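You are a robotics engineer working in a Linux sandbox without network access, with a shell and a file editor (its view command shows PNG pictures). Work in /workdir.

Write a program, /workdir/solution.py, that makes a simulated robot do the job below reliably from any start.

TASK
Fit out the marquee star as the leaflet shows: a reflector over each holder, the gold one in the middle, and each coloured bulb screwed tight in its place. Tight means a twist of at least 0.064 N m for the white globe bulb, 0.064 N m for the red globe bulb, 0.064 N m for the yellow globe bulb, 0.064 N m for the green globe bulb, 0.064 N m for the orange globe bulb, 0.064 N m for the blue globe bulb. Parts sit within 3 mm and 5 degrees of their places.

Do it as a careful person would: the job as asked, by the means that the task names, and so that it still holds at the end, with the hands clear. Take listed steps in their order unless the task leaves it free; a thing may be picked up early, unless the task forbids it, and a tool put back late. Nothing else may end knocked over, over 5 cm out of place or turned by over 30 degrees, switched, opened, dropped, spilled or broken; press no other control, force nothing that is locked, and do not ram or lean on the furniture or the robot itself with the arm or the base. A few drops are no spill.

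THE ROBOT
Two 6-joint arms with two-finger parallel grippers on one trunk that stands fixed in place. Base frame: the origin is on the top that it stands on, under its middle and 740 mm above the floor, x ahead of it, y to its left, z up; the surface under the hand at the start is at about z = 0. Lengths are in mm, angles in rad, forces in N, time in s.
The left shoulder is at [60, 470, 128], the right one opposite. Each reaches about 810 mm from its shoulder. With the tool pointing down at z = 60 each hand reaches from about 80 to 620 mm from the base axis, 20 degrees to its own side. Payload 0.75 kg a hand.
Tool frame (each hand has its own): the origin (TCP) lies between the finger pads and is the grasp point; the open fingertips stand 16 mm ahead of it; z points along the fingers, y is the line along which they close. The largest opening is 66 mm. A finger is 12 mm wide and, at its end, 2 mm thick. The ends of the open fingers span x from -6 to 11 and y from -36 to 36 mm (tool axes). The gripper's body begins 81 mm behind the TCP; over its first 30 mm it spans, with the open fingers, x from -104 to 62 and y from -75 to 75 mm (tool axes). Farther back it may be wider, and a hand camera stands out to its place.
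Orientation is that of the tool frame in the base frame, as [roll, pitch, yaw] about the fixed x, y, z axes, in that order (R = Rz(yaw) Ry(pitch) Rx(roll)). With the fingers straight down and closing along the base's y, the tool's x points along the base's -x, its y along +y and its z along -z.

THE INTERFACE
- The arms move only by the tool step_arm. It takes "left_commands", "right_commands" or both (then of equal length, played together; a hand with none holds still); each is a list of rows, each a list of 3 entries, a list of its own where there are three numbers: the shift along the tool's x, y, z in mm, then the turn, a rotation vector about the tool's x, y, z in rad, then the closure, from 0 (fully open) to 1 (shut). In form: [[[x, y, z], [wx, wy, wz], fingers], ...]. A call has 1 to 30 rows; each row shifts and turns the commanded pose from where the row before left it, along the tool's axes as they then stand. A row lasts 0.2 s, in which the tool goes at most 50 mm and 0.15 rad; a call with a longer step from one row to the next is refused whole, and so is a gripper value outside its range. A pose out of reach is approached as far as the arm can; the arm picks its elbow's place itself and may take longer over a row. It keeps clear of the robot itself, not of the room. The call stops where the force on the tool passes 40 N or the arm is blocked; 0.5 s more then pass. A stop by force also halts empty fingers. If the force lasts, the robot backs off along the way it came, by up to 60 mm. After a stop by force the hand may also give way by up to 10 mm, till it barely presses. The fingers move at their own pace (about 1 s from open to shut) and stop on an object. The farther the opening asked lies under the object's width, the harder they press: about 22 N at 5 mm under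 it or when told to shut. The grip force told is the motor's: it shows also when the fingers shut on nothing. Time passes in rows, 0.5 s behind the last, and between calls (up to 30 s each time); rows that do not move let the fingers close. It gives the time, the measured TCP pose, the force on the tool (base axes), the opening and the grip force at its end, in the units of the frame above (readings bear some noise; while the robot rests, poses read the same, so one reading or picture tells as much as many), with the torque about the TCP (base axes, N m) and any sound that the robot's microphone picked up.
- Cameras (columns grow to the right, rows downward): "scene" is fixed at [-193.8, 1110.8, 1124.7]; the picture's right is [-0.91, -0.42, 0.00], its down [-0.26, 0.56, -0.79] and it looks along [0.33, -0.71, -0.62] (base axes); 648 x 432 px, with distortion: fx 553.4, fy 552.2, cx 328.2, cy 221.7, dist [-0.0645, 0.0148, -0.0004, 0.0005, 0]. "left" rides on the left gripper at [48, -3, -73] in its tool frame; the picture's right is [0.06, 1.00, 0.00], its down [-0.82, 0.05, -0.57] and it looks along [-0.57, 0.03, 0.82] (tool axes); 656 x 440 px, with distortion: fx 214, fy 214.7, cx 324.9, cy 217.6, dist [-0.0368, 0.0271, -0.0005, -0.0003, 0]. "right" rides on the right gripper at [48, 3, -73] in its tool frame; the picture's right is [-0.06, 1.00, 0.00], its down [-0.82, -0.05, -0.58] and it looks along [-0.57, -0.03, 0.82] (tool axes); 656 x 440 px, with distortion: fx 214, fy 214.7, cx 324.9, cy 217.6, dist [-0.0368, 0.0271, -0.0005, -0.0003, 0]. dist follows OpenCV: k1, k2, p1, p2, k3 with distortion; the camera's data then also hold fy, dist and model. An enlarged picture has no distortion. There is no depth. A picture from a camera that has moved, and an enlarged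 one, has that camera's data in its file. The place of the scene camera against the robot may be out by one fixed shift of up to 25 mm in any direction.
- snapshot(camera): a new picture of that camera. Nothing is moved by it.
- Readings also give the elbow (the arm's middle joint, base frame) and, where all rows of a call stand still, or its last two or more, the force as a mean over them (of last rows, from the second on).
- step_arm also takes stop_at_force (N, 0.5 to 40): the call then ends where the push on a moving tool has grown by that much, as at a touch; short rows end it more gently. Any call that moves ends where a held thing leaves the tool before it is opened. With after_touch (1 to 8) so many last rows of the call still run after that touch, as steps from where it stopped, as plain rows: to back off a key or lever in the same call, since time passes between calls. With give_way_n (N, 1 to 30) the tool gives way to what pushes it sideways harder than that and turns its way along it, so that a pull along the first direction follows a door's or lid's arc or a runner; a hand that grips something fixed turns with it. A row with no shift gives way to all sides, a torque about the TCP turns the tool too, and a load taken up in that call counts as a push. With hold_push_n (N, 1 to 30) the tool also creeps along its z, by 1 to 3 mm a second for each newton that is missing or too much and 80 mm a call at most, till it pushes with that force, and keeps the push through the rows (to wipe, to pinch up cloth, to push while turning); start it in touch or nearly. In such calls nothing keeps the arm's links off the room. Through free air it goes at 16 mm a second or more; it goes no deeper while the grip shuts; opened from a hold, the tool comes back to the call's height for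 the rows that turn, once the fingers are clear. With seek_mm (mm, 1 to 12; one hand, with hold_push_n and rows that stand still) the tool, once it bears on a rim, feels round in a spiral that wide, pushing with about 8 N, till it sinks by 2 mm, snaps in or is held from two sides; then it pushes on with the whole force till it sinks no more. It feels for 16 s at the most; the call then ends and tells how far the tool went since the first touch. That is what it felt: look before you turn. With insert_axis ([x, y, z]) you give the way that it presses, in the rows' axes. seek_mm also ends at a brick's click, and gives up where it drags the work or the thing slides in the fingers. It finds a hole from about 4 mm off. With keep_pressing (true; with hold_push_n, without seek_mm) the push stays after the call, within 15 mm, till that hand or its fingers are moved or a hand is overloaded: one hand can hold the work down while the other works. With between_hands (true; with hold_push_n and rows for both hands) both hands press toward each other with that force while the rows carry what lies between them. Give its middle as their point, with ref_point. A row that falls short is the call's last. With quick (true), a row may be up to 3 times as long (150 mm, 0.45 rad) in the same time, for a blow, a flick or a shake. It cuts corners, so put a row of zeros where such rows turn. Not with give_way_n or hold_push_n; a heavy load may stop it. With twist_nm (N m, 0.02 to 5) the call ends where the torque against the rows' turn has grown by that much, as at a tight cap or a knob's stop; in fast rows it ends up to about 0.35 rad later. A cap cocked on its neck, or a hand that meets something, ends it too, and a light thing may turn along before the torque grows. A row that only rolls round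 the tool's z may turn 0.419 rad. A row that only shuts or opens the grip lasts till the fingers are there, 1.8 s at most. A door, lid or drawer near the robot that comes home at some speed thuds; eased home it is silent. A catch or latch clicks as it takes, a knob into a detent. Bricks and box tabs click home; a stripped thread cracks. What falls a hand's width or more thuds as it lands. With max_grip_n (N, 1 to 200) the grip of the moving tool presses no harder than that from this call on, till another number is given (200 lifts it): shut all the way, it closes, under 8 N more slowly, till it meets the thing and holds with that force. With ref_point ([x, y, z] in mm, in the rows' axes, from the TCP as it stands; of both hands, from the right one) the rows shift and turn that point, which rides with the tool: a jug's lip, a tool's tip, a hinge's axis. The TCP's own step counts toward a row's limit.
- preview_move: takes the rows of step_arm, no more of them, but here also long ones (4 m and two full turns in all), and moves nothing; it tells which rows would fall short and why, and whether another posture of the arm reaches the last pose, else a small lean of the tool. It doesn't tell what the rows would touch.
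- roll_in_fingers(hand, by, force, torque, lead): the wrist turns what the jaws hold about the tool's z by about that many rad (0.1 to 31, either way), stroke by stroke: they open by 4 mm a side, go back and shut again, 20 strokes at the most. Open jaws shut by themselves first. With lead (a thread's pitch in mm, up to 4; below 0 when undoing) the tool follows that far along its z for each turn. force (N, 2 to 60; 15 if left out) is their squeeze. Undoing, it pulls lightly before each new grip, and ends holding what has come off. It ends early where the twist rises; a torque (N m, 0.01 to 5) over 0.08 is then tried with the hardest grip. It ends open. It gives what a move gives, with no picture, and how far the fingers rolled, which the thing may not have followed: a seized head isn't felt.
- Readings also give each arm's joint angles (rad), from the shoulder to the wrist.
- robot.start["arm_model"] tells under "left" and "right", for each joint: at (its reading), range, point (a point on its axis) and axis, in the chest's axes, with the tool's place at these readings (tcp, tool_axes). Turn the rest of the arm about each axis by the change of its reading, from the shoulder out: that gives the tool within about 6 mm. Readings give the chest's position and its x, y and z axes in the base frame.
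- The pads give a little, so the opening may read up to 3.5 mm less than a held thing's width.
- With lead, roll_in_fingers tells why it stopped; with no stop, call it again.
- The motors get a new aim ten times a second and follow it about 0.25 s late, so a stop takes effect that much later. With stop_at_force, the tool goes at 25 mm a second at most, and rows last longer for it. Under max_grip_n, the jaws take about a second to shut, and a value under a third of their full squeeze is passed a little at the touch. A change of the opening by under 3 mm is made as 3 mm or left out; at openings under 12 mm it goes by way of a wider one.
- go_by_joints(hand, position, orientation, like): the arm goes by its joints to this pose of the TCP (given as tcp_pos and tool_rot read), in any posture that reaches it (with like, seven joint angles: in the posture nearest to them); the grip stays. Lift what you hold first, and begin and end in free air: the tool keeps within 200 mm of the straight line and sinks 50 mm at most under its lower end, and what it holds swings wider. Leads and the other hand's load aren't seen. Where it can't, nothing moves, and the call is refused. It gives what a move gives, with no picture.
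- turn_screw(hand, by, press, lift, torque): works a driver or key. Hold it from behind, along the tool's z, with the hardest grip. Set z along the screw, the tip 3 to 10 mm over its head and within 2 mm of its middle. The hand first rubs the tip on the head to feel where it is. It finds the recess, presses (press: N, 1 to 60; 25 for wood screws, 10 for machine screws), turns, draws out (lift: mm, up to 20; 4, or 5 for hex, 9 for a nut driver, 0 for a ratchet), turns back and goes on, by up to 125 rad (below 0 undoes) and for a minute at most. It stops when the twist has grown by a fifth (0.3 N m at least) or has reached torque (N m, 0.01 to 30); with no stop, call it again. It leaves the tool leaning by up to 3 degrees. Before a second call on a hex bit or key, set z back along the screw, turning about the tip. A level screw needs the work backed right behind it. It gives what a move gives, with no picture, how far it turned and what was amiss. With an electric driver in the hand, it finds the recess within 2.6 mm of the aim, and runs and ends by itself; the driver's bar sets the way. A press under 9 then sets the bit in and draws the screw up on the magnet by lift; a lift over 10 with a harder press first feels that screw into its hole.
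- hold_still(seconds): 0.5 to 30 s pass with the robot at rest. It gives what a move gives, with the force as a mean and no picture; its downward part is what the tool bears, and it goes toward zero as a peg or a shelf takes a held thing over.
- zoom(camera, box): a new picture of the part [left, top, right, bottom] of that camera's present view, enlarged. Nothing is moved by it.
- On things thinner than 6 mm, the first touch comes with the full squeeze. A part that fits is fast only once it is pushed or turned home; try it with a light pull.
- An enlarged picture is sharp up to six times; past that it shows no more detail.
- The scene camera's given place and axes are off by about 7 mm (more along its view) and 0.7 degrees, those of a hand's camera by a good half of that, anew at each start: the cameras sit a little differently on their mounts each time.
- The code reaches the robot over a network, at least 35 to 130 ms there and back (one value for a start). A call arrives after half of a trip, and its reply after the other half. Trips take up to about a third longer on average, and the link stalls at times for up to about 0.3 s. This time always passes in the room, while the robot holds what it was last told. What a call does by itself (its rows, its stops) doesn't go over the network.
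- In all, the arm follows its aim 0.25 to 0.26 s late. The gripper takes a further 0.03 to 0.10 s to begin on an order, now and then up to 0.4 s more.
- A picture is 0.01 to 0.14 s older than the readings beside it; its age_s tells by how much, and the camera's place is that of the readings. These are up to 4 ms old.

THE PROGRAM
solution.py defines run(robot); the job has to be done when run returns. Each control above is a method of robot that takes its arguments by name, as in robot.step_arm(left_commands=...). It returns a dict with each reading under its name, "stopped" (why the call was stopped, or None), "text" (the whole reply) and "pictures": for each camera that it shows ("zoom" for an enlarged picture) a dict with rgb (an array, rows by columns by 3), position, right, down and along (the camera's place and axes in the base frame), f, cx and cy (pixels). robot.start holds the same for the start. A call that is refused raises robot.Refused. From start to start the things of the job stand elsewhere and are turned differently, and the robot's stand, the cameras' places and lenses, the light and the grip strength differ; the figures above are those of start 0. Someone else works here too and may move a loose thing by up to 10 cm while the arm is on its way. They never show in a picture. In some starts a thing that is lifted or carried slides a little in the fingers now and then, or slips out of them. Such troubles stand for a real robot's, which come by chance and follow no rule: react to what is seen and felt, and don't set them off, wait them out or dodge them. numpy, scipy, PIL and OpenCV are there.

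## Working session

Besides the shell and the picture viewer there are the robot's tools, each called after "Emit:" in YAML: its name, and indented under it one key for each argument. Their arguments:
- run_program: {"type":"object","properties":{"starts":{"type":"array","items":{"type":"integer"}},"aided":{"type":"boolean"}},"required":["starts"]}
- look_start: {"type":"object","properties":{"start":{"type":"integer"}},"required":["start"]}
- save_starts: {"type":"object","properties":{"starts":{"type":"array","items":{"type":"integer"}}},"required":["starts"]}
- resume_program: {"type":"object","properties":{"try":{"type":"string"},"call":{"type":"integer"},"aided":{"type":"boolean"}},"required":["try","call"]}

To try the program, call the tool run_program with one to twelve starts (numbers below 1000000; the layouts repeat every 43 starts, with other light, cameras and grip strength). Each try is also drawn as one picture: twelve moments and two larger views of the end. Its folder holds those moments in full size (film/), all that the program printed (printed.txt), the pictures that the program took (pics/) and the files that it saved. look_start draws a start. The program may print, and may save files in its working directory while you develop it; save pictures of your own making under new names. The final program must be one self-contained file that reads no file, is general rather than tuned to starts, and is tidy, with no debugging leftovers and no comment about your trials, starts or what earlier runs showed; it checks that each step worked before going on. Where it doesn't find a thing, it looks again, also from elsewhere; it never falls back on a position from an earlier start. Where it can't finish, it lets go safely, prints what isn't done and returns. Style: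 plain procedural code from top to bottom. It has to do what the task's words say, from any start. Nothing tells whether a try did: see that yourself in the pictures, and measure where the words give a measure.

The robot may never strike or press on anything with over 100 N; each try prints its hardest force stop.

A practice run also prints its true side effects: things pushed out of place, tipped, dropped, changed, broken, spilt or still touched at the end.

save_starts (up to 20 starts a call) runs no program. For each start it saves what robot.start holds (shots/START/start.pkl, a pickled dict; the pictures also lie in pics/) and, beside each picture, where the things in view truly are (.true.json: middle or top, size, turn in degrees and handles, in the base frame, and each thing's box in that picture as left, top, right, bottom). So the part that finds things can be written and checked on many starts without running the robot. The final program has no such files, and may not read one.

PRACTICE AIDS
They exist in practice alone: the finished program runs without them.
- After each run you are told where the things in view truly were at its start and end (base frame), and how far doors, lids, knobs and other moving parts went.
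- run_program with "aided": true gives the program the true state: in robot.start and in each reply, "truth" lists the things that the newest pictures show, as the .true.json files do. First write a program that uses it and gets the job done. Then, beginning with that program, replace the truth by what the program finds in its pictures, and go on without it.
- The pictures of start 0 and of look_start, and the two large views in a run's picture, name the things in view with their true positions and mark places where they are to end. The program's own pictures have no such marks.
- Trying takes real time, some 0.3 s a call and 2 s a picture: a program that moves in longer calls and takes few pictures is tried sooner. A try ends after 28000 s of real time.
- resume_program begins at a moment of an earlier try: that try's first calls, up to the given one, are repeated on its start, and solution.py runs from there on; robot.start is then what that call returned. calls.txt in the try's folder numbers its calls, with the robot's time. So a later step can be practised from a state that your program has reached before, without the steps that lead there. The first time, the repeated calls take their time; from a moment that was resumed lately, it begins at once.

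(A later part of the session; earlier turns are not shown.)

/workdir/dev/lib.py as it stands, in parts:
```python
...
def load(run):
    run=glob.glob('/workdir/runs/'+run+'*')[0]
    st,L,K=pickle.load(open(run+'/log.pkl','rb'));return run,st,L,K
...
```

```bash
cd /workdir; cat src/g_bulbs.py src/h_main.py
```

```text
# ---------------------------------------------------------------- the bulbs

def bulb_grip(angle, side):
    """A grip on a bulb's globe, its cap that far from the fingers' direction and that far round from the camera."""
    return frame([1.5, 0, 3]) @ swing(Z, -heading(side * DEG) * np.sin(angle * DEG) - Z * np.cos(angle * DEG))


# With the first grips the camera sees the cap go into a holder; the others only serve to lay a bulb down better.
FITTING_GRIPS = [(abs(angle - 34) / 40 + abs(side) / 50, bulb_grip(angle, side))
                 for side in (0, 25, -25) for angle in (34, 39, 28, 43)]
TURNING_GRIPS = [(abs(angle - 75) / 100 + abs(side) / 150, bulb_grip(angle, side))
                 for side in (0, 22, -22, 42, -42, 180, 158, -158, 138, -138)
                 for angle in (75, 60, 90, 105, 45, 120, 135, 150)]
LYING_TILT = 64 * DEG
# The wrist's angles at the start and the end of a screwing stroke.
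STROKE_START, STROKE_END = -2.8, 2.8
# Twists (N m), the wrist's friction included: as the cap begins to seat, when it is tight, and at the thread's end.
TWIST_RISING, TWIST_TIGHT, TWIST_AT_END = 0.055, 0.1, 0.17


def view_globe(robot, hand, bulb, pose):
    """An enlarged picture of a bulb from this pose; takes over where its globe is."""
    place = bulb['pose'][:3, 3]
    travel(robot, hand, pose)
    pictures = look(robot, hand, place, 55)
    centre = search_globe(pictures, bulb['colour'], place)
    kp('globe', pictures, bulb['colour'], place, centre)  # DEV
    if centre is None:
        forget(bulb)
        sought_in_vain.append((bulb['colour'], place))
    require(centre is not None, 'the bulb is no longer where it was')
    bulb['pose'] = frame(centre - place) @ bulb['pose']
    return pictures[1], centre


def note_standing(bulb, centre):
    """Notes and tells whether a bulb, with its globe at this centre, stands in its holder."""
    holder = COLOURS.index(bulb['colour'])
    offset = offset_from(holder, frame(centre))
    say('globe on', offset)  # DEV
    standing = norm(offset[:2]) < 4.5 and BULB_HOME - 2.8 < offset[2] < CAP_END + 0.5
    bulb.update(pose=frame(centre), seat=frame(HOLDERS[holder] + Z * offset[2]) if standing else None)
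    return standing


def examine_bulb(robot, bulb):
    """Finds how a bulb stands or lies, from above and from beside it."""
    hand = nearest_hand(bulb['pose'][:3, 3])
    use(robot, hand)
    pose = viewpoint(hand, bulb['pose'][:3, 3], 70)
    require(pose is not None, 'a bulb is out of sight')
    views = [view_globe(robot, hand, bulb, pose)]
    centre = views[0][1]
    if note_standing(bulb, centre) or norm(carry(placed(BOARD), RACK_HOLES + Z * COLLAR_END) - centre).min() < 7:
        return
    axes, out = axes_between((48 if centre[2] < 40 else 8) * DEG, np.pi), outward(hand, centre)
    bulb['pose'] = search_axis(*zip(*views), bulb['colour'], axes)[0]
    across = (np.arctan2(*bulb['pose'][1::-1, 2]) - out) % np.pi - np.pi / 2
    for facing in (across, across - np.copysign(1.2, across), across - np.copysign(2.4, across)):
        pose = viewpoint(hand, bulb['pose'][:3, 3], 55, out + facing, 20 * DEG)
        if pose is None:
            continue
        views.append(view_globe(robot, hand, bulb, pose))
        bulb['pose'], score = search_axis(*zip(*views), bulb['colour'], axes)
        say('lies', bulb['pose'][:3, 3], 'tilt %.0f way %.0f' % (tilt_of(bulb['pose']) / DEG, np.arctan2(*bulb['pose'][1::-1, 2]) / DEG), 'score %.0f' % score)  # DEV
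        if score > 32:
            return


def plan_turning(hand, bulb):
    """The tool pose that lays the held bulb down best for a grip that fits it; one let go nearly level stays so."""
    hanging = angle_between(bulb['grip'][:3, 2], -Z)
    tilts = np.unique(np.clip(LYING_TILT + np.array([3, 20, 40, 70]) * DEG, hanging - 45 * DEG, hanging + 45 * DEG))
    best = (np.inf, None)
    for number, place in enumerate(free_places(bulb)):
        for way in np.arange(0, 360, 15) * DEG:
            for tilt in tilts:
                pose = frame(place + Z * max(GLOBE, CAP_END * np.cos(tilt) + 4), Z * way) @ turn(Y, tilt)
                cost = number / 10 + 3 * (tilt - tilts[0])
                if tilt > LYING_TILT + 11 * DEG:
                    cost += 2.5
                elif cost < best[0]:
                    lying = pose @ turn(Y, LYING_TILT - tilt)
                    cost += min(2.5, *(more + holding(hand, grip, lying, OPENING['bulb'], [bulb], least=10)[0]
                                       for more, grip in FITTING_GRIPS[:2]))
                if cost < best[0]:
                    more, tool = holding(hand, bulb['grip'], pose, RELEASE['bulb'], [bulb], least=5)
                    best = min(best, (cost + more, tool), key=lambda entry: entry[0])
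        if best[0] < 1.4 + number / 3:
            break
    say('turning cost %.2f' % best[0], number)  # DEV
    return best[1]


def is_fitting(bulb):
    """Whether the held bulb lies so in the fingers that the camera can guide its cap."""
    cap = -bulb['grip'][:3, 2]
    return bulb['stem_shows'] and cap[0] > 0.3 and cap[2] > 0.64


def set_in(robot, hand, holder):
    """Lowers the held bulb's cap into a holder and stands it upright; tells whether it is in."""
    bulb = arms[hand]['held']
    require(is_fitting(bulb), 'the bulb has turned in the fingers')
    line_up(robot, hand, holder, CAP_END)
    for higher, aside in ((0.1, 1.7), (0.7, 1.7), (1.3, 3)):
        before = bulb['grip']
        sink(robot, hand, tool_over(hand, holder, BULB_SET_IN - 2.5), carry(before, -Z * CAP_END))
        doubt_star(0.3)
        measure_held(robot, hand)
        globe, tip = offset_from(holder, bulb['pose']), offset_from(holder, bulb['pose'] @ frame(-Z * CAP_END))
        say('set in: globe', globe, 'tip', tip)  # DEV
        on_rim = globe[2] > BULB_SET_IN + 2 and norm(bulb['grip'][:3, 3] - before[:3, 3]) > 2
        if on_rim or norm(tip[:2]) > 2.5 or tilt_of(bulb['pose']) > 9 * DEG:
            return False
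        if globe[2] < BULB_SET_IN + higher and norm(globe[:2]) < aside:
            return True
        if norm(globe[:2]) > 1.5:
            steer(robot, hand, tool_over(hand, holder, globe[2]), bulb['grip'][:3, 3], 0.9)
    return False


def insert_bulb(robot, bulb, holder):
    """Takes a bulb to its holder and leaves it standing there, laying it down first if its grip does not serve."""
    for _ in range(4):
        examine_bulb(robot, bulb)
        if bulb['seat'] is not None:
            return
        hand = pick_up(robot, bulb, holder_pose(holder, BULB_SET_IN), FITTING_GRIPS, TURNING_GRIPS)
        if is_fitting(bulb) and carry_to(robot, hand, holder, CAP_END):
            break
        put_down(robot, hand, plan_turning(hand, bulb))
    else:
        raise RuntimeError('the bulb could not be taken by a grip that fits it')
    for _ in range(4):
        if set_in(robot, hand, holder):
            break
        lift_again(robot, hand)
    else:
        raise RuntimeError('the cap did not go into its holder')
    let_go(robot, hand)
    bulb['seat'] = frame(HOLDERS[holder] + Z * BULB_SET_IN)


def roll(robot, hand, angle, **options):
    """Turns the tool about its own axis; returns why it was stopped, or None."""
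    arm = arms[hand]
    count = int(abs(angle) / 0.4) + 1
    rows = [[[0, 0, 0], [0, 0, angle / count], arm['closure']]] * count
    stopped = note(robot.step_arm(**{hand + '_commands': rows}, **options))['stopped']
    arm['aim'] = arm['aim'] + np.eye(6)[5] * angle
    if stopped:
        forget_aim(hand)
    return stopped


def twist_on(hand):
    """The torque that works against screwing in."""
    reply = arms[hand]['reply']
    return -read_pose(reply, hand)[:3, 2] @ reply[hand + '_torque']


def screwing_pose(hand, centre, wrist):
    """The tool upright round a globe, with its last joint at this angle."""
    pose = tool_pose(centre + Z * 2, outward(hand, centre))
    return pose @ turn(Z, wrist - readings_for(hand, pose)[5])


def above_globe(hand, centre, wrist):
    """A pose over a globe, leaning a little so that the arm reaches it."""
    lean = swing(-Z, heading(outward(hand, centre)) * 0.15 - Z)
    return frame(centre + Z * 42) @ lean @ frame(-centre) @ screwing_pose(hand, centre, wrist)


def globe_height(robot, hand, bulb, holder):
    """How high the globe of a bulb that stands in a holder is over the holder's top."""
    picture = look(robot, hand, bulb['pose'][:3, 3], 32)[1]
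    centre = find_globe(picture, bulb['colour'], bulb['pose'][:3, 3])
    kp('on', [picture], bulb['colour'], centre)  # DEV
    bulb['seat'] = None
    require(centre is not None and note_standing(bulb, centre), 'the bulb does not stand in its holder')
    return offset_from(holder, bulb['pose'])[2]


def tighten(robot, hand):
    """Turns on in small steps, so that the fingers never slip and drag the star; returns the twist once tight."""
    twists = [TWIST_RISING]
    while arms[hand]['q'][5] < STROKE_END - 0.2 and len(twists) < 90:
        roll(robot, hand, 0.25 if max(twists[-2:]) < TWIST_RISING else 0.04)
        readings = [twist_on(hand)]
        while np.mean(readings) > TWIST_RISING and len(readings) < 3:
            note(robot.hold_still(seconds=0.5))
            readings.append(twist_on(hand))
        twists.append(np.mean(readings))
        if twists[-1] > TWIST_AT_END or (len(twists) > 13 and np.percentile(twists[-13:], 25) > TWIST_TIGHT):
            say('twist %.2f' % twists[-1], 'at %.2f' % arms[hand]['q'][5], np.array(twists[-12:]))  # DEV
            return max(twists)
    say('not tight', np.array(twists[-12:]))  # DEV
    return None


def stroke(robot, hand, holder, height):
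    """Grips the globe, turns it on and lets go; returns the twist once tight. A cap that binds early is turned back."""
    arm, twist = arms[hand], None
    goal = screwing_pose(hand, holder_pose(holder, height)[:3, 3], arm['q'][5])
    settle(robot, hand, goal, Z * 2, 1.0)
    rep(hand, 'settled', goal, Z * 2)  # DEV
    set_grip(robot, hand, 0, max_grip_n=14)
    require(grips_it(hand, 'bulb'), 'the fingers did not close on the bulb')
    sink(robot, hand, raised(true_pose(hand), -2.5), Z * 2)
    if height < BULB_HOME + 2.8:
        twist = tighten(robot, hand)
    elif roll(robot, hand, STROKE_END - arm['q'][5], twist_nm=0.75 * TWIST_AT_END):
        roll(robot, hand, max(STROKE_START - arm['q'][5], -2.0))
    rep(hand, 'stroke')  # DEV
    set_grip(robot, hand, RELEASE['bulb'])
    doubt_star(0.7)
    return twist


def screw_in(robot, bulb, holder):
    """Screws a bulb home stroke by stroke, until the twist has risen and the globe is all the way down."""
    centre = holder_pose(holder, BULB_SET_IN)[:3, 3]
    hand = max(HANDS, key=lambda hand: readings_for(hand, screwing_pose(hand, centre, 0))[2])
    use(robot, hand)
    set_grip(robot, hand, RELEASE['bulb'])
    travel(robot, hand, above_globe(hand, centre, STROKE_START))
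    height = globe_height(robot, hand, bulb, holder)
    slide(robot, hand, screwing_pose(hand, holder_pose(holder, height + 2)[:3, 3], STROKE_START))
    for _ in range(10):
        height = globe_height(robot, hand, bulb, holder)
        twist = stroke(robot, hand, holder, height)
        if twist and globe_height(robot, hand, bulb, holder) < BULB_HOME + 2:
            bulb['twist'] = twist
            break
        roll(robot, hand, STROKE_START - arms[hand]['q'][5])
    slide(robot, hand, above_globe(hand, bulb['pose'][:3, 3], arms[hand]['q'][5]))
    require('twist' in bulb, 'the bulb did not get tight')


def bulb_in(holder):
    return next((bulb for bulb in parts('bulb', COLOURS[holder]) if bulb['seat'] is not None), None)


def is_tight(holder):
    return bulb_in(holder) is not None and 'twist' in bulb_in(holder)


def bulbs_over(holder):
    return [bulb for bulb in parts('bulb') if norm(offset_from(holder, bulb['pose'])) < 55]


def check_reflector(robot, holder):
    """Makes sure that a reflector is still on its holder; where it does not show, a stray bulb may hide it."""
    if bulbs_over(holder) or inspect_holder(robot, holder):
        return
    for other, colour in enumerate(COLOURS):
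        if bulb_in(other) is None and not bulbs_over(holder):
            examine_bulb(robot, loose_parts(robot, 'bulb', colour)[0])
    if not bulbs_over(holder):
        forget(reflector_on(holder))
    raise RuntimeError('the reflector does not show on its holder')


def fit_bulb(robot, holder):
    if bulb_in(holder) is None:
        bulb = loose_parts(robot, 'bulb', COLOURS[holder])[0]
        check_reflector(robot, holder)
        require(all(other is bulb for other in bulbs_over(holder)), 'another bulb is in the way')
        insert_bulb(robot, bulb, holder)
    screw_in(robot, bulb_in(holder), holder)


# ---------------------------------------------------------------- the job

ROUNDS, MOST_SETBACKS = 5, 10


def free_hand(robot, hand):
    """After a trouble: lays down what the hand still holds, or opens it, and takes it up."""
    arm = arms[hand]
    thing = arm['held']
    if thing is not None:
        set_grip(robot, hand, 0)
        if grips_it(hand, thing['kind']):
            slide(robot, hand, raised(true_pose(hand), 20))
            plan = plan_laying_flat if thing['kind'] == 'reflector' else plan_turning
            put_down(robot, hand, plan(hand, thing))
            return
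        forget(thing)
        arm['held'] = None
        set_grip(robot, hand, OPENING[thing['kind']])
    elif arm['closure'] > 0.5:
        set_grip(robot, hand, RELEASE['bulb'])
    height = true_pose(hand)[2, 3]
    if height < 125:
        slide(robot, hand, raised(true_pose(hand), min(130 - height, 50)))


def attempt(robot, step, *arguments):
    """Runs a step; after a trouble it frees the hands. Tells whether the step went through."""
    try:
        say('===', step.__name__, *arguments)  # DEV
        step(robot, *arguments)
        return True
    except (RuntimeError, ValueError, robot.Refused) as trouble:
        print('%s: %s' % (step.__name__, trouble))  # FINAL
        say('TROUBLE', step.__name__, trouble)  # DEV
    for hand in HANDS:
        for _ in range(3):
            try:
                free_hand(robot, hand)
                break
            except (RuntimeError, ValueError, robot.Refused) as trouble:
                print('free_hand: %s' % trouble)  # FINAL
                say('TROUBLE free_hand', trouble)  # DEV
    return False


def bulb_order(holder):
    """The middle bulb first, while there is room round it; then those that stand highest."""
    return holder > 0, -max([bulb['pose'][2, 3] for bulb in parts('bulb', COLOURS[holder])], default=0)


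def work(robot, step, holder, is_done):
    """Tries a step twice at most; after many knocks and misses nothing more is tried."""
    for _ in range(2):
        if not is_done(holder) and len(setbacks) < MOST_SETBACKS:
            attempt(robot, step, holder)
            checkpoint('%d' % len(_LOG))  # DEV


def run(robot):
    wake_arms(robot)
    if attempt(robot, get_bearings) or attempt(robot, get_bearings):
        for round_ in range(ROUNDS):
            for holder in (0, 5, 1, 4, 2, 3):
                work(robot, fit_reflector, holder, has_reflector)
            if round_ >= 2 or all(map(has_reflector, range(len(HOLDERS)))):
                for holder in sorted(range(len(HOLDERS)), key=bulb_order):
                    work(robot, fit_bulb, holder, lambda holder: is_tight(holder) or not has_reflector(holder))
    for hand in HANDS:
        attempt(robot, park, hand)
    for holder, colour in enumerate(COLOURS):
        if not has_reflector(holder):
            print('Not done: the reflector for the %s bulb.' % colour)
        if is_tight(holder):
            print('The %s bulb is screwed home with %.2f N m.' % (colour, bulb_in(holder)['twist']))
        else:
            print('Not done: the %s bulb.' % colour)
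```

View /workdir/runs/032_start30/film.png

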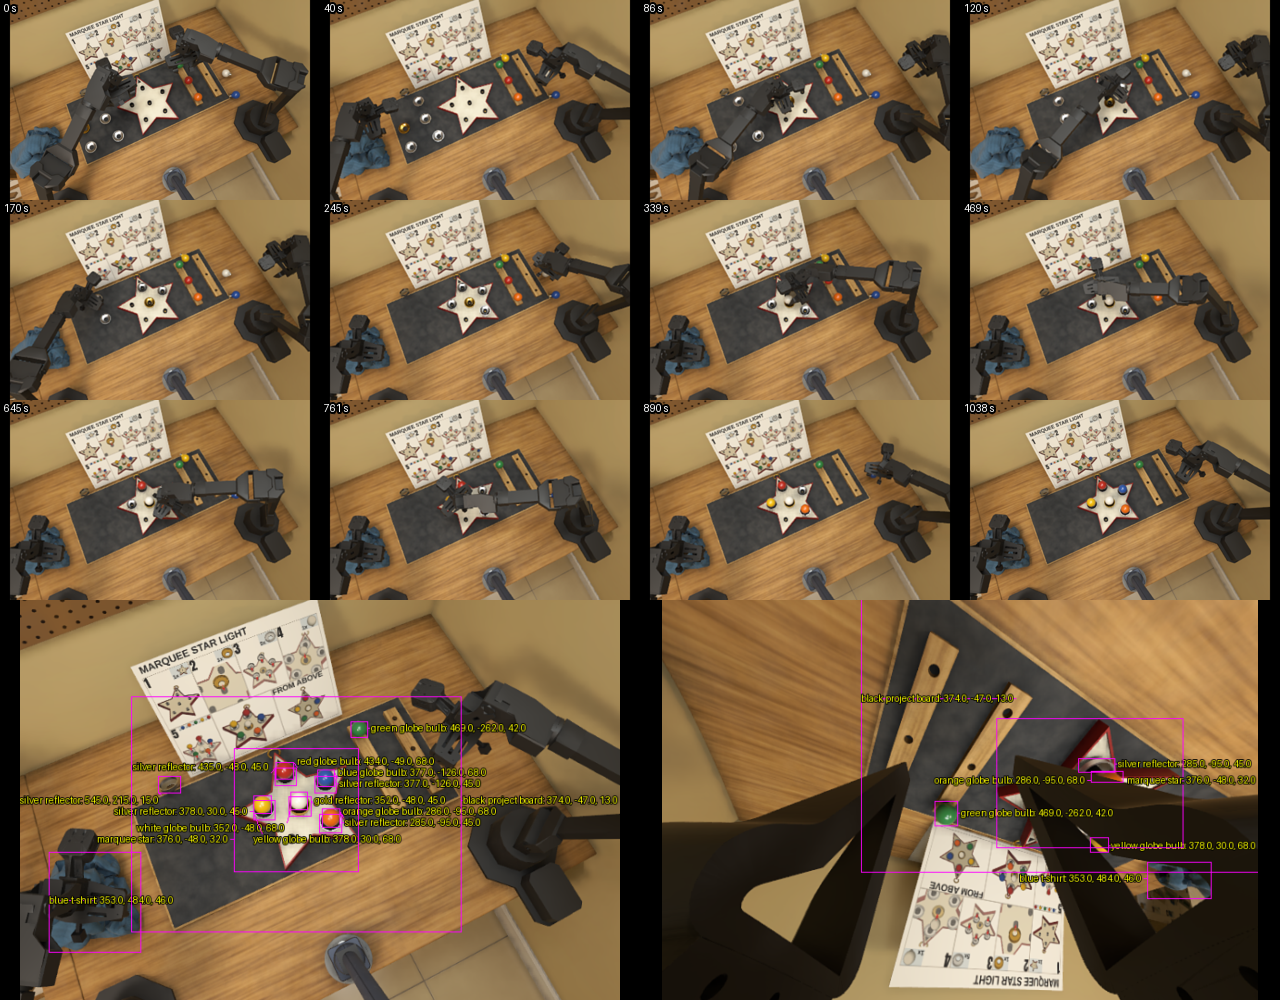

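View /workdir/runs/032_start33/film.png

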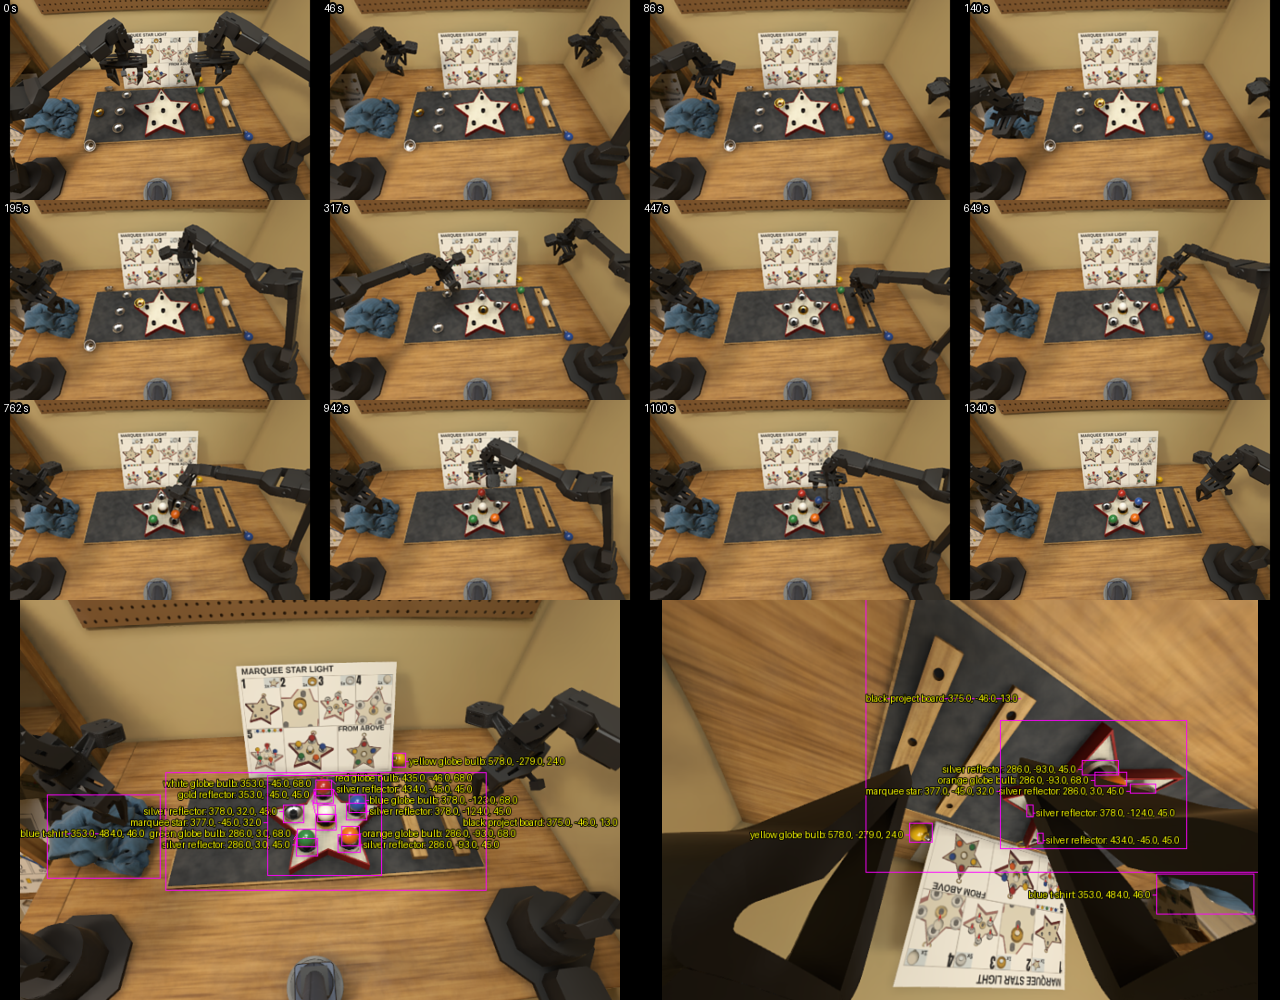

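Emit:
save_starts:
  starts: [30,31,32,33,34,35,36,37,38,39,40,41]

```text
shots/30: start.pkl, pics/000_scene.true.json, pics/000_right.true.json, pics/000_left.true.json
shots/31: start.pkl, pics/000_scene.true.json, pics/000_right.true.json, pics/000_left.true.json
shots/32: start.pkl, pics/000_scene.true.json, pics/000_right.true.json, pics/000_left.true.json
shots/33: start.pkl, pics/000_scene.true.json, pics/000_right.true.json, pics/000_left.true.json
shots/34: start.pkl, pics/000_scene.true.json, pics/000_right.true.json, pics/000_left.true.json
shots/35: start.pkl, pics/000_scene.true.json, pics/000_right.true.json, pics/000_left.true.json
shots/36: start.pkl, pics/000_scene.true.json, pics/000_right.true.json, pics/000_left.true.json
shots/37: start.pkl, pics/000_scene.true.json, pics/000_right.true.json, pics/000_left.true.json
shots/38: start.pkl, pics/000_scene.true.json, pics/000_right.true.json, pics/000_left.true.json
shots/39: start.pkl, pics/000_scene.true.json, pics/000_right.true.json, pics/000_left.true.json
shots/40: start.pkl, pics/000_scene.true.json, pics/000_right.true.json, pics/000_left.true.json
shots/41: start.pkl, pics/000_scene.true.json, pics/000_right.true.json, pics/000_left.true.json
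```

```bash
cd /workdir; cat src/c_things.py | head -150; cat dev/lib.py; cat t82.py; ls shots
```

```text
# ---------------------------------------------------------------- bulbs and reflectors

# A bulb's origin is the middle of its globe, and its cap points along -z.
GLOBE, COLLAR_END, CAP_END = 19.8, 23.9, 35.8
# The collar and the cap, each as the radii and depths of the circles that bound it.
COLLAR, CAP = np.array([[9.0, 18.5], [9.0, COLLAR_END]]), np.array([[5.85, 24.5], [5.85, 33.0], [4.0, CAP_END]])
# A reflector's origin is the middle of its rim, and its bowl opens along +z.
RIM_OUTER, RIM_INNER, BOWL_DEPTH = 25.0, 22.5, 17.0
# Radius and depth of the rim's two edges, the foot of the inner wall, the hole and the foot of the outer wall.
BOWL_CIRCLES = [(RIM_OUTER, 0), (RIM_INNER, 0), (RIM_INNER, 7.25), (10.5, 13.0), (RIM_OUTER, 9.3)]

BALL = np.concatenate([CIRCLE * np.cos(a) + Z * np.sin(a) for a in np.linspace(-1.4, 1.4, 8)])


def body_of(thing):
    """Convex clouds of points that cover a thing with a little to spare, in its own frame."""
    if thing['kind'] == 'bulb':
        return BALL * (GLOBE + 2.5), np.vstack([CIRCLE * 11 - Z * 20, CIRCLE * 8 - Z * (CAP_END + 1)])
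    return (np.vstack([CIRCLE * (RIM_OUTER + 2) + Z * 2, CIRCLE * (RIM_OUTER + 2) - Z * BOWL_DEPTH]),)


def limbs(centres, eye, radius=GLOBE, count=48):
    """The outlines of balls as the eye sees them."""
    distance, toward = norm(eye - centres)[:, None, None], unit(eye - centres)[:, None]
    across = unit(np.cross([0.6, 0.8, 0], toward))
    ring = heading(np.linspace(0, 2 * np.pi, count))
    ring = ring[:, :1] * across + ring[:, 1:2] * np.cross(toward, across)
    return centres[:, None] + radius * (ring * np.sqrt(np.abs(1 - (radius / distance) ** 2))
                                        + toward * radius / distance)


def behind_globe(points, eye):
    sight = points - eye
    return norm(eye + sight * np.clip(-(sight @ eye) / (sight ** 2).sum(-1), 0, 1)[..., None]) < GLOBE + 0.4


def behind_collar(points, eye):
    crossing = points + (eye - points) * (-COLLAR_END - points[..., 2:]) / np.maximum(eye[2] - points[..., 2:], 1e-3)
    return (points[..., 2] < -COLLAR_END - 0.1) & (norm(crossing[..., :2]) < COLLAR[0, 0] + 0.3)


def stem_outline(eye):
    """The outline of a bulb's collar and cap for an eye in the bulb's frame; NaN where the bulb hides it."""
    facing, curves = np.arctan2(eye[1], eye[0]), []
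    for circles in (COLLAR, CAP):
        (radius, top), (_, bottom) = circles[:2]
        half = np.arccos(radius / max(np.hypot(eye[0], eye[1]), radius))
        left, right = radius * heading(facing + np.array([-half, half]))
        curves += list(lines(np.array([left - Z * top, right - Z * bottom]),
                             np.array([left - Z * bottom, right - Z * top]), 15))
        side, round_end = heading(facing + np.pi / 2), np.linspace(-1.25, 1.25, 15)[:, None]
        outwards = np.sin(round_end) * side + np.cos(round_end) * unit(np.cross(side, eye + Z * bottom))
        farthest = circles[(norm(outwards[:, :2])[:, None] * circles[:, 0] - outwards[:, 2:] * circles[:, 1]).argmax(1)]
        curves.append(unit(outwards * [1, 1, 0]) * farthest[:, :1] - Z * farthest[:, 1:])
    curves = np.array(curves)
    curves[behind_globe(curves, eye) | behind_collar(curves, eye)] = np.nan
    return curves


def bowl_outline(eye):
    """The circles that a reflector shows to an eye in its frame; NaN where its own wall hides them."""
    ring = heading(np.arctan2(eye[1], eye[0]) + np.linspace(0, 2 * np.pi, 36))
    curves = np.array([ring * radius - Z * depth for radius, depth in BOWL_CIRCLES])
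    at_rim = norm(curves + (eye - curves) * (-curves[..., 2:] / np.maximum(eye[2] - curves[..., 2:], 1)))
    curves[2:4][at_rim[2:4] > RIM_INNER - 0.7] = np.nan
    curves[4][at_rim[4] < RIM_OUTER + 0.7] = np.nan
    return curves


def outline(kind, pose, picture):
    """The edges that a thing at this pose shows in a picture, as entries for fit_edges."""
    camera = inverse(pose) @ picture['pose']
    eye = camera[:3, 3]
    curves = [limbs(np.zeros((1, 3)), eye), stem_outline(eye)] if kind == 'bulb' else [bowl_outline(eye)]
    return [(picture, any_edge, project(picture, points, camera)) for points in curves]


def fit_thing(kind, pose, picture, shift, tilt, reaches):
    """Refines a pose that is known to within shift (mm) and tilt (rad); also gives the counts of edge points."""
    def moved(x):
        return frame(x[:3]) @ pose @ frame(rotvec=np.r_[x[3:], 0])

    x, _, counts = fit_edges(lambda x: outline(kind, moved(x), picture), np.zeros(5),
                             np.diag([shift, shift, shift, tilt, tilt]) ** 2, reaches)
    return moved(x), counts


def slopes_of(image):
    """Which way the edges of an image run, as doubled angles; and their energy."""
    dx, dy = cv2.Sobel(image, -1, 1, 0) / 8, cv2.Sobel(image, -1, 0, 1) / 8
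    return np.dstack([(dx * dx - dy * dy).sum(2), 2 * (dx * dy).sum(2)]), (dx * dx + dy * dy).sum(2)


def grain(image, seen, blur):
    """The directions of an image's edges, spread out, weak and strong edges counting nearly alike."""
    doubled, energy = slopes_of(image)
    return cv2.GaussianBlur(np.float32(doubled * (seen / (energy + 25))[..., None]), (0, 0), blur)


def fine_grain(picture):
    """The directions of a picture's edges, kept sharp, down to faint ones."""
    doubled, energy = (cv2.GaussianBlur(part, (0, 0), 0.5 * picture['zoom']) for part in slopes_of(picture['rgb']))
    return doubled / (energy[..., None] + 10)


def alignment(directions, pixels):
    """For each point of curves, how well the curve runs along an edge there."""
    x, y = np.moveaxis(curve_normals(pixels), -1, 0)
    local = sample(directions, pixels)
    return local[..., 0] * (x * x - y * y) + local[..., 1] * 2 * x * y


def evidence(picture, pixels):
    """How well curves (..., curve, point, 2) run along the edges of a picture."""
    if 'grain' not in picture:
        picture['grain'] = grain(picture['rgb'], clear_view(picture), 1.3 * picture['zoom'])
    return np.nansum(alignment(picture['grain'], pixels), (-1, -2))


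# Heights and tilts (degrees) at which a reflector comes to rest against something.
LEANS_ON_BOARD = ((22.5, 25), (23, 32), (23, 41), (33, 27), (36, 45))
LEANS_ON_STAR = ((56, 12), (59, 27), (63, 16), (63, 40))


def likely_reflectors(picture, poses, shifts):
    """Of these poses of a reflector, each with the best of these shifts, the five that suit a picture's edges best."""
    rated = []
    for pose in poses:
        curves = carry(pose, bowl_outline(carry(inverse(pose), picture['pose'][:3, 3]))[:, ::2])
        score = evidence(picture, project(picture, curves + shifts[:, None, None]))
        rated.append((score.max(), frame(shifts[score.argmax()]) @ pose))
    return [pose for _, pose in sorted(rated, key=lambda entry: -entry[0])[:5]]


def search_reflector(picture, near, span):
    """The pose of a reflector that lies flat or leans near a point, and the share of its edges that were found."""
    floors, leans = ((FACE_Z, HOLDER_Z), LEANS_ON_STAR) if near[2] > 45 else ((0, MAT_Z), LEANS_ON_BOARD)
    lies = [(floor + BOWL_DEPTH, 0, 0) for floor in floors]
    lies += [(height, tilt * DEG, way * DEG) for height, tilt in leans for way in range(0, 360, 24)]
    poses = [frame([near[0], near[1], height], heading(way) * tilt) for height, tilt, way in lies]
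    poses = [pose for pose in poses if angle_between(pose[:3, 2], picture['pose'][:3, 3] - near) < 68 * DEG] or poses
    fits = [fit_thing('reflector', pose, picture, 3, 0.15, (4, 2.5, 1.5, 1, 1))
            for pose in likely_reflectors(picture, poses, spots_round(np.zeros(3), span, 2))]
    pose, counts = max(fits, key=lambda fit: fit[1][0, 0])
    return pose, counts[0, 0] / max(counts[0, 1], 60)


# Per bulb colour: the range of hue (degrees) and of saturation.
import sys,pickle,glob,os
for f in sorted(glob.glob('/workdir/src/*.py')): exec(compile(open(f).read(),f,'exec'))
np.set_printoptions(precision=2,suppress=True,linewidth=220)
def load(run):
    run=glob.glob('/workdir/runs/'+run+'*')[0]
    st,L,K=pickle.load(open(run+'/log.pkl','rb'));return run,st,L,K
def data_of(run,L,i):
    k,p=list(L[i][2]['pictures'].items())[0]
    F=sorted((f for f in glob.glob(run+'/pics/*.png') if '/000_' not in f),key=lambda f:int(os.path.basename(f).split('_')[0]))
    f=F[-sum(len(l[2].get('pictures') or ()) for l in L[i:])];assert k in f,(f,k)
    return dict(p,rgb=cv2.imread(f)[...,::-1].copy())
def grid(ims,cols,out='/workdir/pics/m.png',scale=1):
    h=max(i.shape[0] for i in ims);w=max(i.shape[1] for i in ims);rows=-(-len(ims)//cols)
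    W=np.zeros((h*rows,w*cols,3),np.uint8)
    for k,i in enumerate(ims): W[h*(k//cols):h*(k//cols)+i.shape[0],w*(k%cols):w*(k%cols)+i.shape[1]]=i
    cv2.imwrite(out,cv2.resize(W,None,fx=scale,fy=scale,interpolation=cv2.INTER_AREA)[...,::-1])
def dots(im,px,col=(0,255,0),r=1):
    for u in px.reshape(-1,2):
        if np.isfinite(u).all() and abs(u).max()<3000: cv2.circle(im,(int(u[0]*16),int(u[1]*16)),int(16*r),col,-1,cv2.LINE_AA,4)
    return im
def img(p): return np.ascontiguousarray(np.clip(p['rgb'],0,255).astype(np.uint8))
class Fake:
    def __init__(s,st): s.start=st
    def go_by_joints(s,**k): return s.start
def restore(run,L,k):
    """k = keep record from kp -> pictures"""
    for h in HANDS: arms[h]['mount']=k[3][h]
    belief['mean']=k[4].copy();P=[]
    for m in k[2]:
        p=as_picture(data_of(run,L,m['call']),m['hand'],m['zoom']);p.update(m);P.append(p)
    return P
def show(p,kind=None,pose=None,crop=None):
    im=img(p)
    if pose is not None:
        for _,_,px in outline(kind,pose,p): dots(im,px)
    return im
def say(*a): pass
def kp(*a): pass
def rep(*a): pass
def from_cp(path):
    b,a,t,extra=pickle.load(open(glob.glob('/workdir/runs/'+path+'.pkl')[0],'rb'));belief.update(b);arms.update(a);things[:]=t
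def kl(*a): pass
def restore_look(run,L,K,call):
    k=[k for k in K if k[1]=='look' and k[2][0]['call']==call][0]
    p=restore(run,L,k)[0];belief['cov']=k[5].copy();things[:]=k[6];return p
def show_marks(p,k=1):
    im=cv2.resize(np.clip(255*(p['rgb']/255)**.7,0,255).astype(np.uint8),None,fx=k,fy=k,interpolation=cv2.INTER_CUBIC)
    for sh,(kind,c) in zip(masked_for(p),landmarks(p['pose'][:3,3],belief['mean'])):
        px=project(p,c).reshape(-1,2)
        if len(px): dots(im,(px[in_view(sh,px)]+.5)*k-.5,r=.5*k)
    return im
for _h in HANDS: arms.setdefault(_h,{"q":np.zeros(6),"width":66.0})
def unpack(p):
    return dict(p,rgb=cv2.GaussianBlur(cv2.imdecode(p['rgb'],1).astype(np.float32),(0,0),0.6+0.1*p['zoom'])+1,clear=cv2.imdecode(p['clear'],0))
def stem_crop(p,poses,name,half=110,k=2):
    im=np.clip(255*(p['rgb']/255)**.6,0,255).astype(np.uint8);c=np.nan_to_num(project(p,carry(poses[0],-Z*28)),nan=300)
    M=np.float32([[k,0,k*(half-c[0])+.5],[0,k,k*(half*.8-c[1])+.5]]);im=cv2.warpAffine(im,M,(2*k*half,int(1.6*k*half)),flags=cv2.INTER_CUBIC)
    for pose,col in zip(poses,((0,255,0),(255,0,255))):
        for _,_,px in outline('bulb',pose,p): dots(im,px*k+M[:,2],col,1.6)
    cv2.putText(im,name,(4,im.shape[0]-6),0,.8,(0,255,255),2);return im
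exec(open('dev/lib.py').read())
from_cp('031_start26/cp_868')
things[:]=[t for t in things if t['seat'] is not None]
b={'kind':'bulb','colour':'blue','pose':frame(),'seat':None};things.append(b)
print('   ',*['%4d'%x for x in range(170,660,45)])
for y in (-620,-605,-580,-540,-480,-420,-340,-260,-190):
    row=[]
    for x in range(170,660,45):
        things.pop()
        z=31 if (abs(x-375)<154 and y>-410) else 20
        free=scene_distance(np.array([[x,y,z+14.]]))[0]>19
        things.append(b)
        if not free: row.append('   .');continue
        b['pose']=frame([x,y,z],Z*np.random.rand()*6.3)@turn(Y,88*DEG)
        v=viewpoint(nearest_hand(b['pose'][:3,3]),b['pose'][:3,3],70) is not None
        for i,w in enumerate(((TURNING_GRIPS[:12]+TURNING_GRIPS[40:44],None),(TURNING_GRIPS,None,6),(TURNING_GRIPS,None,3))):
            c,h,t,wd=plan_grasp(b,*w)
            if h: break
        row.append('  '+('v' if v else '!')+(str(i) if h else '!'))
    print(y,*row)
for x,y in STATIONS+MORE_STATIONS:
    hand='left' if y>0 else 'right';o=other_hand(hand);arms[o]['q']=readings_for(o,lookout(o,*PARKING))
    p=viewpoint(hand, carry(placed(BOARD), [x, y, 20]), 170, -SIDE[hand] * np.pi / 2)
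    print((x,y),None if p is None else round(180-tilt_of(p)/DEG),end='; ')
0
1
10
11
12
13
14
15
16
17
18
19
2
20
21
22
23
24
25
26
27
28
29
3
30
31
32
33
34
35
36
37
38
39
4
40
41
5
6
7
8
9
```

```bash
cd /workdir; cat src/e_search.py; cat res.sh mk.sh; ls dev
```

```text
# ---------------------------------------------------------------- looking round

# High places from which a hand looks across the table: x, y toward its own side, and its turn toward the other side.
LOOKOUTS = [(280, 230, 20), (340, 130, 55), (340, 50, 90), (260, 30, 60), (420, 60, 110), (300, -20, 75),
            (380, 200, 0), (220, 120, 40)]
PARKING = (270, 345, 30)
# Places of the board from above which all the parts show, and further ones for a part that has gone astray.
STATIONS = [(-175, 360), (0, 360), (175, 360), (-150, -300), (0, -300), (150, -300),
            (150, -510), (0, -510), (-150, -510)]
MORE_STATIONS = [(-190, 240), (-60, 240), (100, 260), (60, 110), (-80, 110), (-190, 60), (-190, -100), (-60, -90),
                 (70, -100), (90, -200), (-90, -200), (-200, -260), (-80, -410), (80, -410), (210, -400)]
# The colours and places of bulbs that a closer look did not find.
sought_in_vain = []


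def lookout(hand, x, y, turned):
    position = np.array([x, y * SIDE[hand], 225])
    yaw = outward(hand, position)
    return tool_pose(position, yaw, 8 * DEG) @ turn(Z, yaw + SIDE[hand] * turned * DEG)


def park(robot, hand):
    """Takes a hand up and to its own side."""
    travel(robot, hand, lookout(hand, *PARKING))


def use(robot, hand):
    """Gets the other hand out of this one's way."""
    require(arms[hand]['held'] is None, 'the hand is not free')
    other = other_hand(hand)
    if SIDE[other] * true_pose(other)[1, 3] < 250 or true_pose(other)[2, 3] < 150:
        park(robot, other)


def find_star(robot, hand):
    """Looks across the table until the camera's mount and the star are found; returns the pictures."""
    pictures, mounted = [], False
    for place in LOOKOUTS:
        drive(robot, hand, [readings_for(hand, lookout(hand, *place))])
        pictures.append(snap(robot, hand))
        mounted = mounted or (len(pictures) >= 3 and calibrate_mount(hand, pictures))
        if mounted and catch_star(pictures[-1]) and (hand == 'right' or find_hanger(pictures[-1])):
            park(robot, hand)
            return pictures
    raise RuntimeError('the star was not found')


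def get_bearings(robot):
    """Finds where each camera sits, and from the star how far each arm's readings are out."""
    forget_bearings()
    for hand in HANDS:
        drive(robot, hand, [readings_for(hand, lookout(hand, *PARKING))])
    pictures = find_star(robot, 'left') + find_star(robot, 'right')
    for picture in pictures[::-1] + pictures:
        picture['pose'] = camera_pose(picture)
        belief.update(fit_landmarks(picture, belief['mean'], 0.1, (9, 4))[0])
    say('bearings', belief['mean'][STAR], belief['mean'][BOARD], belief['mean'][[0, 25]] / DEG)  # DEV


def table_grid(cell, height):
    """Points of the table round the board."""
    x, y = np.mgrid[-300:300:cell, -600:520:cell]
    return carry(placed(BOARD), np.dstack([x, y, np.full(x.shape, height)]))


def steepness(picture, points):
    """A weight for how squarely from above a picture sees each point."""
    sight = picture['pose'][:3, 3] - points
    return (sight[..., 2] / norm(sight)) ** 4


def parts(kind, colour=None):
    return [thing for thing in things if thing['kind'] == kind and colour in (None, thing['colour'])]


def forget(thing):
    things[:] = [other for other in things if other is not thing]


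def ring_places(picture):
    """Places where edges run round in rings of a reflector's size, the clearest first."""
    cell = 1.5
    ground = table_grid(cell, 22.0)
    ground[star_distance(carry(inverse(placed(STAR)), ground)) < 5, 2] = FACE_Z + BOWL_DEPTH
    rows, columns = np.mgrid[-18:19, -18:19] * cell
    radius, doubled = np.hypot(rows, columns), 2 * np.arctan2(rows, columns)
    ring = ((radius > 7) & (radius < 27)) / np.maximum(radius, 1)
    ring = np.float32(ring / ring.sum())
    pixels = project(picture, ground)
    seen = in_view(without_things(picture, things), pixels)
    edges = grain(sample(picture['rgb'], pixels), seen, 0.8)
    score = (cv2.filter2D(edges[..., 0], -1, ring * np.cos(doubled))
             + cv2.filter2D(edges[..., 1], -1, ring * np.sin(doubled)))
    peaks = (score == ndimage.maximum_filter(score, 21)) & (score > 0.13) & (steepness(picture, ground) > 0.1)
    say('rings', np.sort(score[peaks])[::-1])  # DEV
    return ground[peaks][np.argsort(-score[peaks])]


def metal_of(picture, pose):
    """A gold reflector shows far less blue, against its red, than a silver one that mirrors the wood."""
    pixels = project(picture, carry(pose, np.vstack([RING * 23.7, RING * 20 - Z * 8.5, RING * 16 - Z * 10.5])))
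    red, _, blue = sample(picture['rgb'], pixels)[in_view(picture, pixels)].T + 3
    return 'gold' if np.percentile(blue / red, 10) < 0.29 else 'silver'


def is_vacant(point):
    return all(norm(thing['pose'][:3, 3] - point) > 22 for thing in things)


def spot_reflectors(robot, picture):
    """Adds the loose reflectors that the picture just taken shows, each checked in an enlarged one."""
    for place in ring_places(picture)[:10]:
        if len(parts('reflector')) < len(HOLDERS) and is_vacant(place):
            close_up = enlarge(robot, picture, place, 45)
            pose, share = search_reflector(close_up, place, 16)
            kp('ring', [picture, close_up], place, pose, share); say('ring', close_up['call'], place, pose[:3, 3], 'tilt %.0f share %.2f' % (tilt_of(pose) / DEG, share))  # DEV
            if share > 0.65 and is_vacant(pose[:3, 3]):
                things.append({'kind': 'reflector', 'colour': metal_of(close_up, pose), 'pose': pose, 'seat': None})
                say('spotted', things[-1]['colour'])  # DEV


def spot_globe(pictures, colour):
    """The place that looks most like a globe of that colour in all pictures; None if there is none."""
    centres = np.vstack([table_grid(4.0, height).reshape(-1, 3) for height in (20.0, 31.0, 43.0, 55.0, 68.0, 81.0)])
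    pixels = [project(picture, centres) for picture in pictures]
    tinted = np.any([has_tint(sample(picture['rgb'], at), colour) & in_view(picture, at)
                     for picture, at in zip(pictures, pixels)], 0)
    centres = centres[tinted & (scene_distance(centres, things) > 12)]
    if not len(centres):
        return None
    likeness = np.array([globe_likeness(picture, colour, centres) for picture in pictures])
    weights = np.array([steepness(picture, centres) for picture in pictures]) * np.isfinite(likeness)
    score = np.nansum(likeness * weights, 0) / (weights.sum(0) + 0.05)
    misses = sum(norm(centres - place) < 30 for which, place in sought_in_vain if which == colour)
    say('spotted', colour, centres[score.argmax()], '%.2f' % score.max())  # DEV
    return centres[np.where(score > 0.3, score - 0.3 * misses, -np.inf).argmax()] if score.max() > 0.3 else None


def survey(robot, stations):
    """Looks straight down on these places of the board, each hand on its side, and takes stock of the loose parts."""
    pictures = []
    things[:] = [thing for thing in things if thing['seat'] is not None]
    for hand in HANDS:
        use(robot, hand)
        for x, y in stations:
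            if (y > 0) == (hand == 'left'):
                pose = viewpoint(hand, carry(placed(BOARD), [x, y, 20]), 170, -SIDE[hand] * np.pi / 2)
                if pose is not None:
                    travel(robot, hand, pose)
                    pictures += look(robot, hand)
                    spot_reflectors(robot, pictures[-1])
    for colour in COLOURS:
        centre = None if parts('bulb', colour) else spot_globe(pictures, colour)
        if centre is not None:
            things.append({'kind': 'bulb', 'colour': colour, 'pose': frame(centre), 'seat': None})


def loose_parts(robot, kind, colour):
    """The loose parts of that kind and colour; if none is known, the table is searched."""
    for stations in ([], STATIONS, STATIONS + MORE_STATIONS):
        if stations:
            survey(robot, stations)
        found = [thing for thing in parts(kind, colour) if thing['seat'] is None]
        if found:
            return found
    raise RuntimeError('no %s %s was found' % (colour, kind))
#!/bin/bash
# res.sh RUN CALL [extra] : dev build that resumes from a checkpoint
cat > dev/_res.py <<EOT

def wake_arms(robot):
    resume(robot,'$1/cp_$2')
    for h in HANDS: arms[h].setdefault('adrift', False)
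def get_bearings(robot): pass
EOT
./mk.sh dev/_res.py $3
#!/bin/bash
./build.sh src/*.py dev/common.py "$@" && python3 -m pyflakes solution.py 2>/dev/null | grep -v "_LOG\|redefinition" | head
_res.py
base.py
cal.py
common.py
e1.py
e2.py
e3.py
e4.py
e5.py
e6.py
e7.py
e8.py
e9.py
harness.py
kin0.py
lib.py
x1.py
x2.py
x3.py
```

```bash
cd /workdir; python3 - <<'E'
import json,glob
for s in range(42):
    T={}
    for f in glob.glob('shots/%d/pics/*.true.json'%s):
        d=json.load(open(f))
        if s==30 and 'scene' in f: print(json.dumps(d)[:3000])
E
cat runs/032_start30/printed.txt; tail -5 runs/032_start30/calls.txt; cat runs/032_start33/printed.txt; cat runs/032_start39/printed.txt;  grep -n -i "stop" runs/032_start39/calls.txt | head
```

```text
{"time_s": 0.0, "things": [{"name": "gold reflector", "centre": [374.0, 273.0, 20.0], "size": [50.0, 50.0, 17.0], "yaw": -90.0, "tilt": 0, "foot_top_z": [11.0, 28.0], "box": [158, 268, 173, 289]}, {"name": "silver reflector", "centre": [545.0, 215.0, 15.0], "size": [50.0, 50.0, 17.0], "yaw": 140.0, "tilt": 27, "foot_top_z": [-9.0, 38.0], "box": [150, 190, 165, 208]}, {"name": "silver reflector", "centre": [274.0, 144.0, 20.0], "size": [50.0, 50.0, 17.0], "yaw": -159.0, "tilt": 0, "foot_top_z": [11.0, 28.0], "box": [222, 282, 247, 306]}, {"name": "silver reflector", "centre": [374.0, 168.0, 20.0], "size": [50.0, 50.0, 17.0], "yaw": -90.0, "tilt": 0, "foot_top_z": [11.0, 28.0], "box": [194, 245, 219, 268]}, {"name": "silver reflector", "centre": [469.0, 168.0, 20.0], "size": [50.0, 50.0, 17.0], "yaw": -90.0, "tilt": 0, "foot_top_z": [11.0, 28.0]}, {"name": "silver reflector", "centre": [279.0, 273.0, 20.0], "size": [50.0, 50.0, 17.0], "yaw": -90.0, "tilt": 0, "foot_top_z": [11.0, 28.0], "box": [163, 305, 188, 330]}, {"name":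 "white globe bulb", "centre": [334.0, -464.0, 24.0], "size": [39.0, 39.0, 55.0], "yaw": 104.0, "tilt": 129, "foot_top_z": [-10.0, 59.0], "box": [457, 150, 480, 167]}, {"name": "red globe bulb", "centre": [374.0, -262.0, 42.0], "size": [39.0, 39.0, 55.0], "yaw": -90.0, "tilt": 0, "foot_top_z": [14.0, 69.0], "box": [377, 165, 395, 183]}, {"name": "yellow globe bulb", "centre": [506.0, -309.0, 31.0], "size": [39.0, 39.0, 55.0], "yaw": 109.0, "tilt": 90, "foot_top_z": [4.0, 57.0]}, {"name": "green globe bulb", "centre": [469.0, -262.0, 42.0], "size": [39.0, 39.0, 55.0], "yaw": -90.0, "tilt": 0, "foot_top_z": [14.0, 69.0], "box": [358, 131, 375, 148]}, {"name": "orange globe bulb", "centre": [279.0, -262.0, 42.0], "size": [39.0, 39.0, 55.0], "yaw": -90.0, "tilt": 0, "foot_top_z": [14.0, 69.0], "box": [396, 200, 415, 219]}, {"name": "blue globe bulb", "centre": [220.0, -436.0, 20.0], "size": [39.0, 39.0, 55.0], "yaw": 77.0, "tilt": 90, "foot_top_z": [0.0, 39.0], "box": [472, 196, 497, 214]}, {"name": "marquee star", "centre": [376.0, -47.0, 32.0], "size": [291.0, 296.0, 41.0], "yaw": -90.0, "tilt": 0, "foot_top_z": [11.0, 52.0], "box": [231, 160, 365, 294]}, {"name": "black project board", "centre": [374.0, -47.0, 13.0], "size": [740.0, 320.0, 26.0], "yaw": -90.0, "tilt": 0, "foot_top_z": [0.0, 26.0], "box": [120, 127, 476, 358]}, {"name": "marquee star leaflet", "centre": [644.0, -47.0, 133.0], "size": [420.0, 193.0, 265.0], "yaw": -90.0, "tilt": 0, "foot_top_z": [0.0, 265.0], "box": [118, -2, 348, 171]}]}
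fit_reflector: the part cannot be got at
fit_reflector: the part cannot be got at
fit_reflector: the part cannot be got at
fit_reflector: the part cannot be got at
fit_reflector: the part cannot be got at
fit_reflector: the part cannot be got at
fit_reflector: the part cannot be got at
fit_reflector: the part cannot be got at
fit_reflector: the part cannot be got at
fit_reflector: the part cannot be got at
The white bulb is screwed home with 0.28 N m.
The red bulb is screwed home with 0.22 N m.
The yellow bulb is screwed home with 0.20 N m.
Not done: the reflector for the green bulb.
Not done: the green bulb.
The orange bulb is screwed home with 0.28 N m.
The blue bulb is screwed home with 0.29 N m.
864 1024.8 s zoom
865 1026.3 s step_arm
866 1029.0 s step_arm
867 1035.2 s step_arm
868 1037.5 s step_arm
fit_reflector: stopped in row 11 (left hand): the held thing left the tool; the commanded pose is now the measured one
fit_reflector: stopped in row 5 (left hand): the held thing left the tool; the commanded pose is now the measured one
fit_bulb: the part cannot be got at
fit_bulb: the part cannot be got at
fit_bulb: the part cannot be got at
fit_bulb: the part cannot be got at
fit_bulb: the part cannot be got at
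fit_bulb: the part cannot be got at
fit_bulb: the part cannot be got at
fit_bulb: the part cannot be got at
fit_bulb: the part cannot be got at
fit_bulb: the part cannot be got at
The white bulb is screwed home with 0.18 N m.
The red bulb is screwed home with 0.26 N m.
Not done: the yellow bulb.
The green bulb is screwed home with 0.26 N m.
The orange bulb is screwed home with 0.28 N m.
The blue bulb is screwed home with 0.24 N m.
fit_bulb: stopped in row 1 (right hand): the force on the tool passed its limit at 43 N (the readings are from after the stop); the commanded pose is now the measured one
The white bulb is screwed home with 0.17 N m.
The red bulb is screwed home with 0.39 N m.
The yellow bulb is screwed home with 0.37 N m.
The green bulb is screwed home with 0.27 N m.
The orange bulb is screwed home with 0.25 N m.
The blue bulb is screwed home with 0.17 N m.
```

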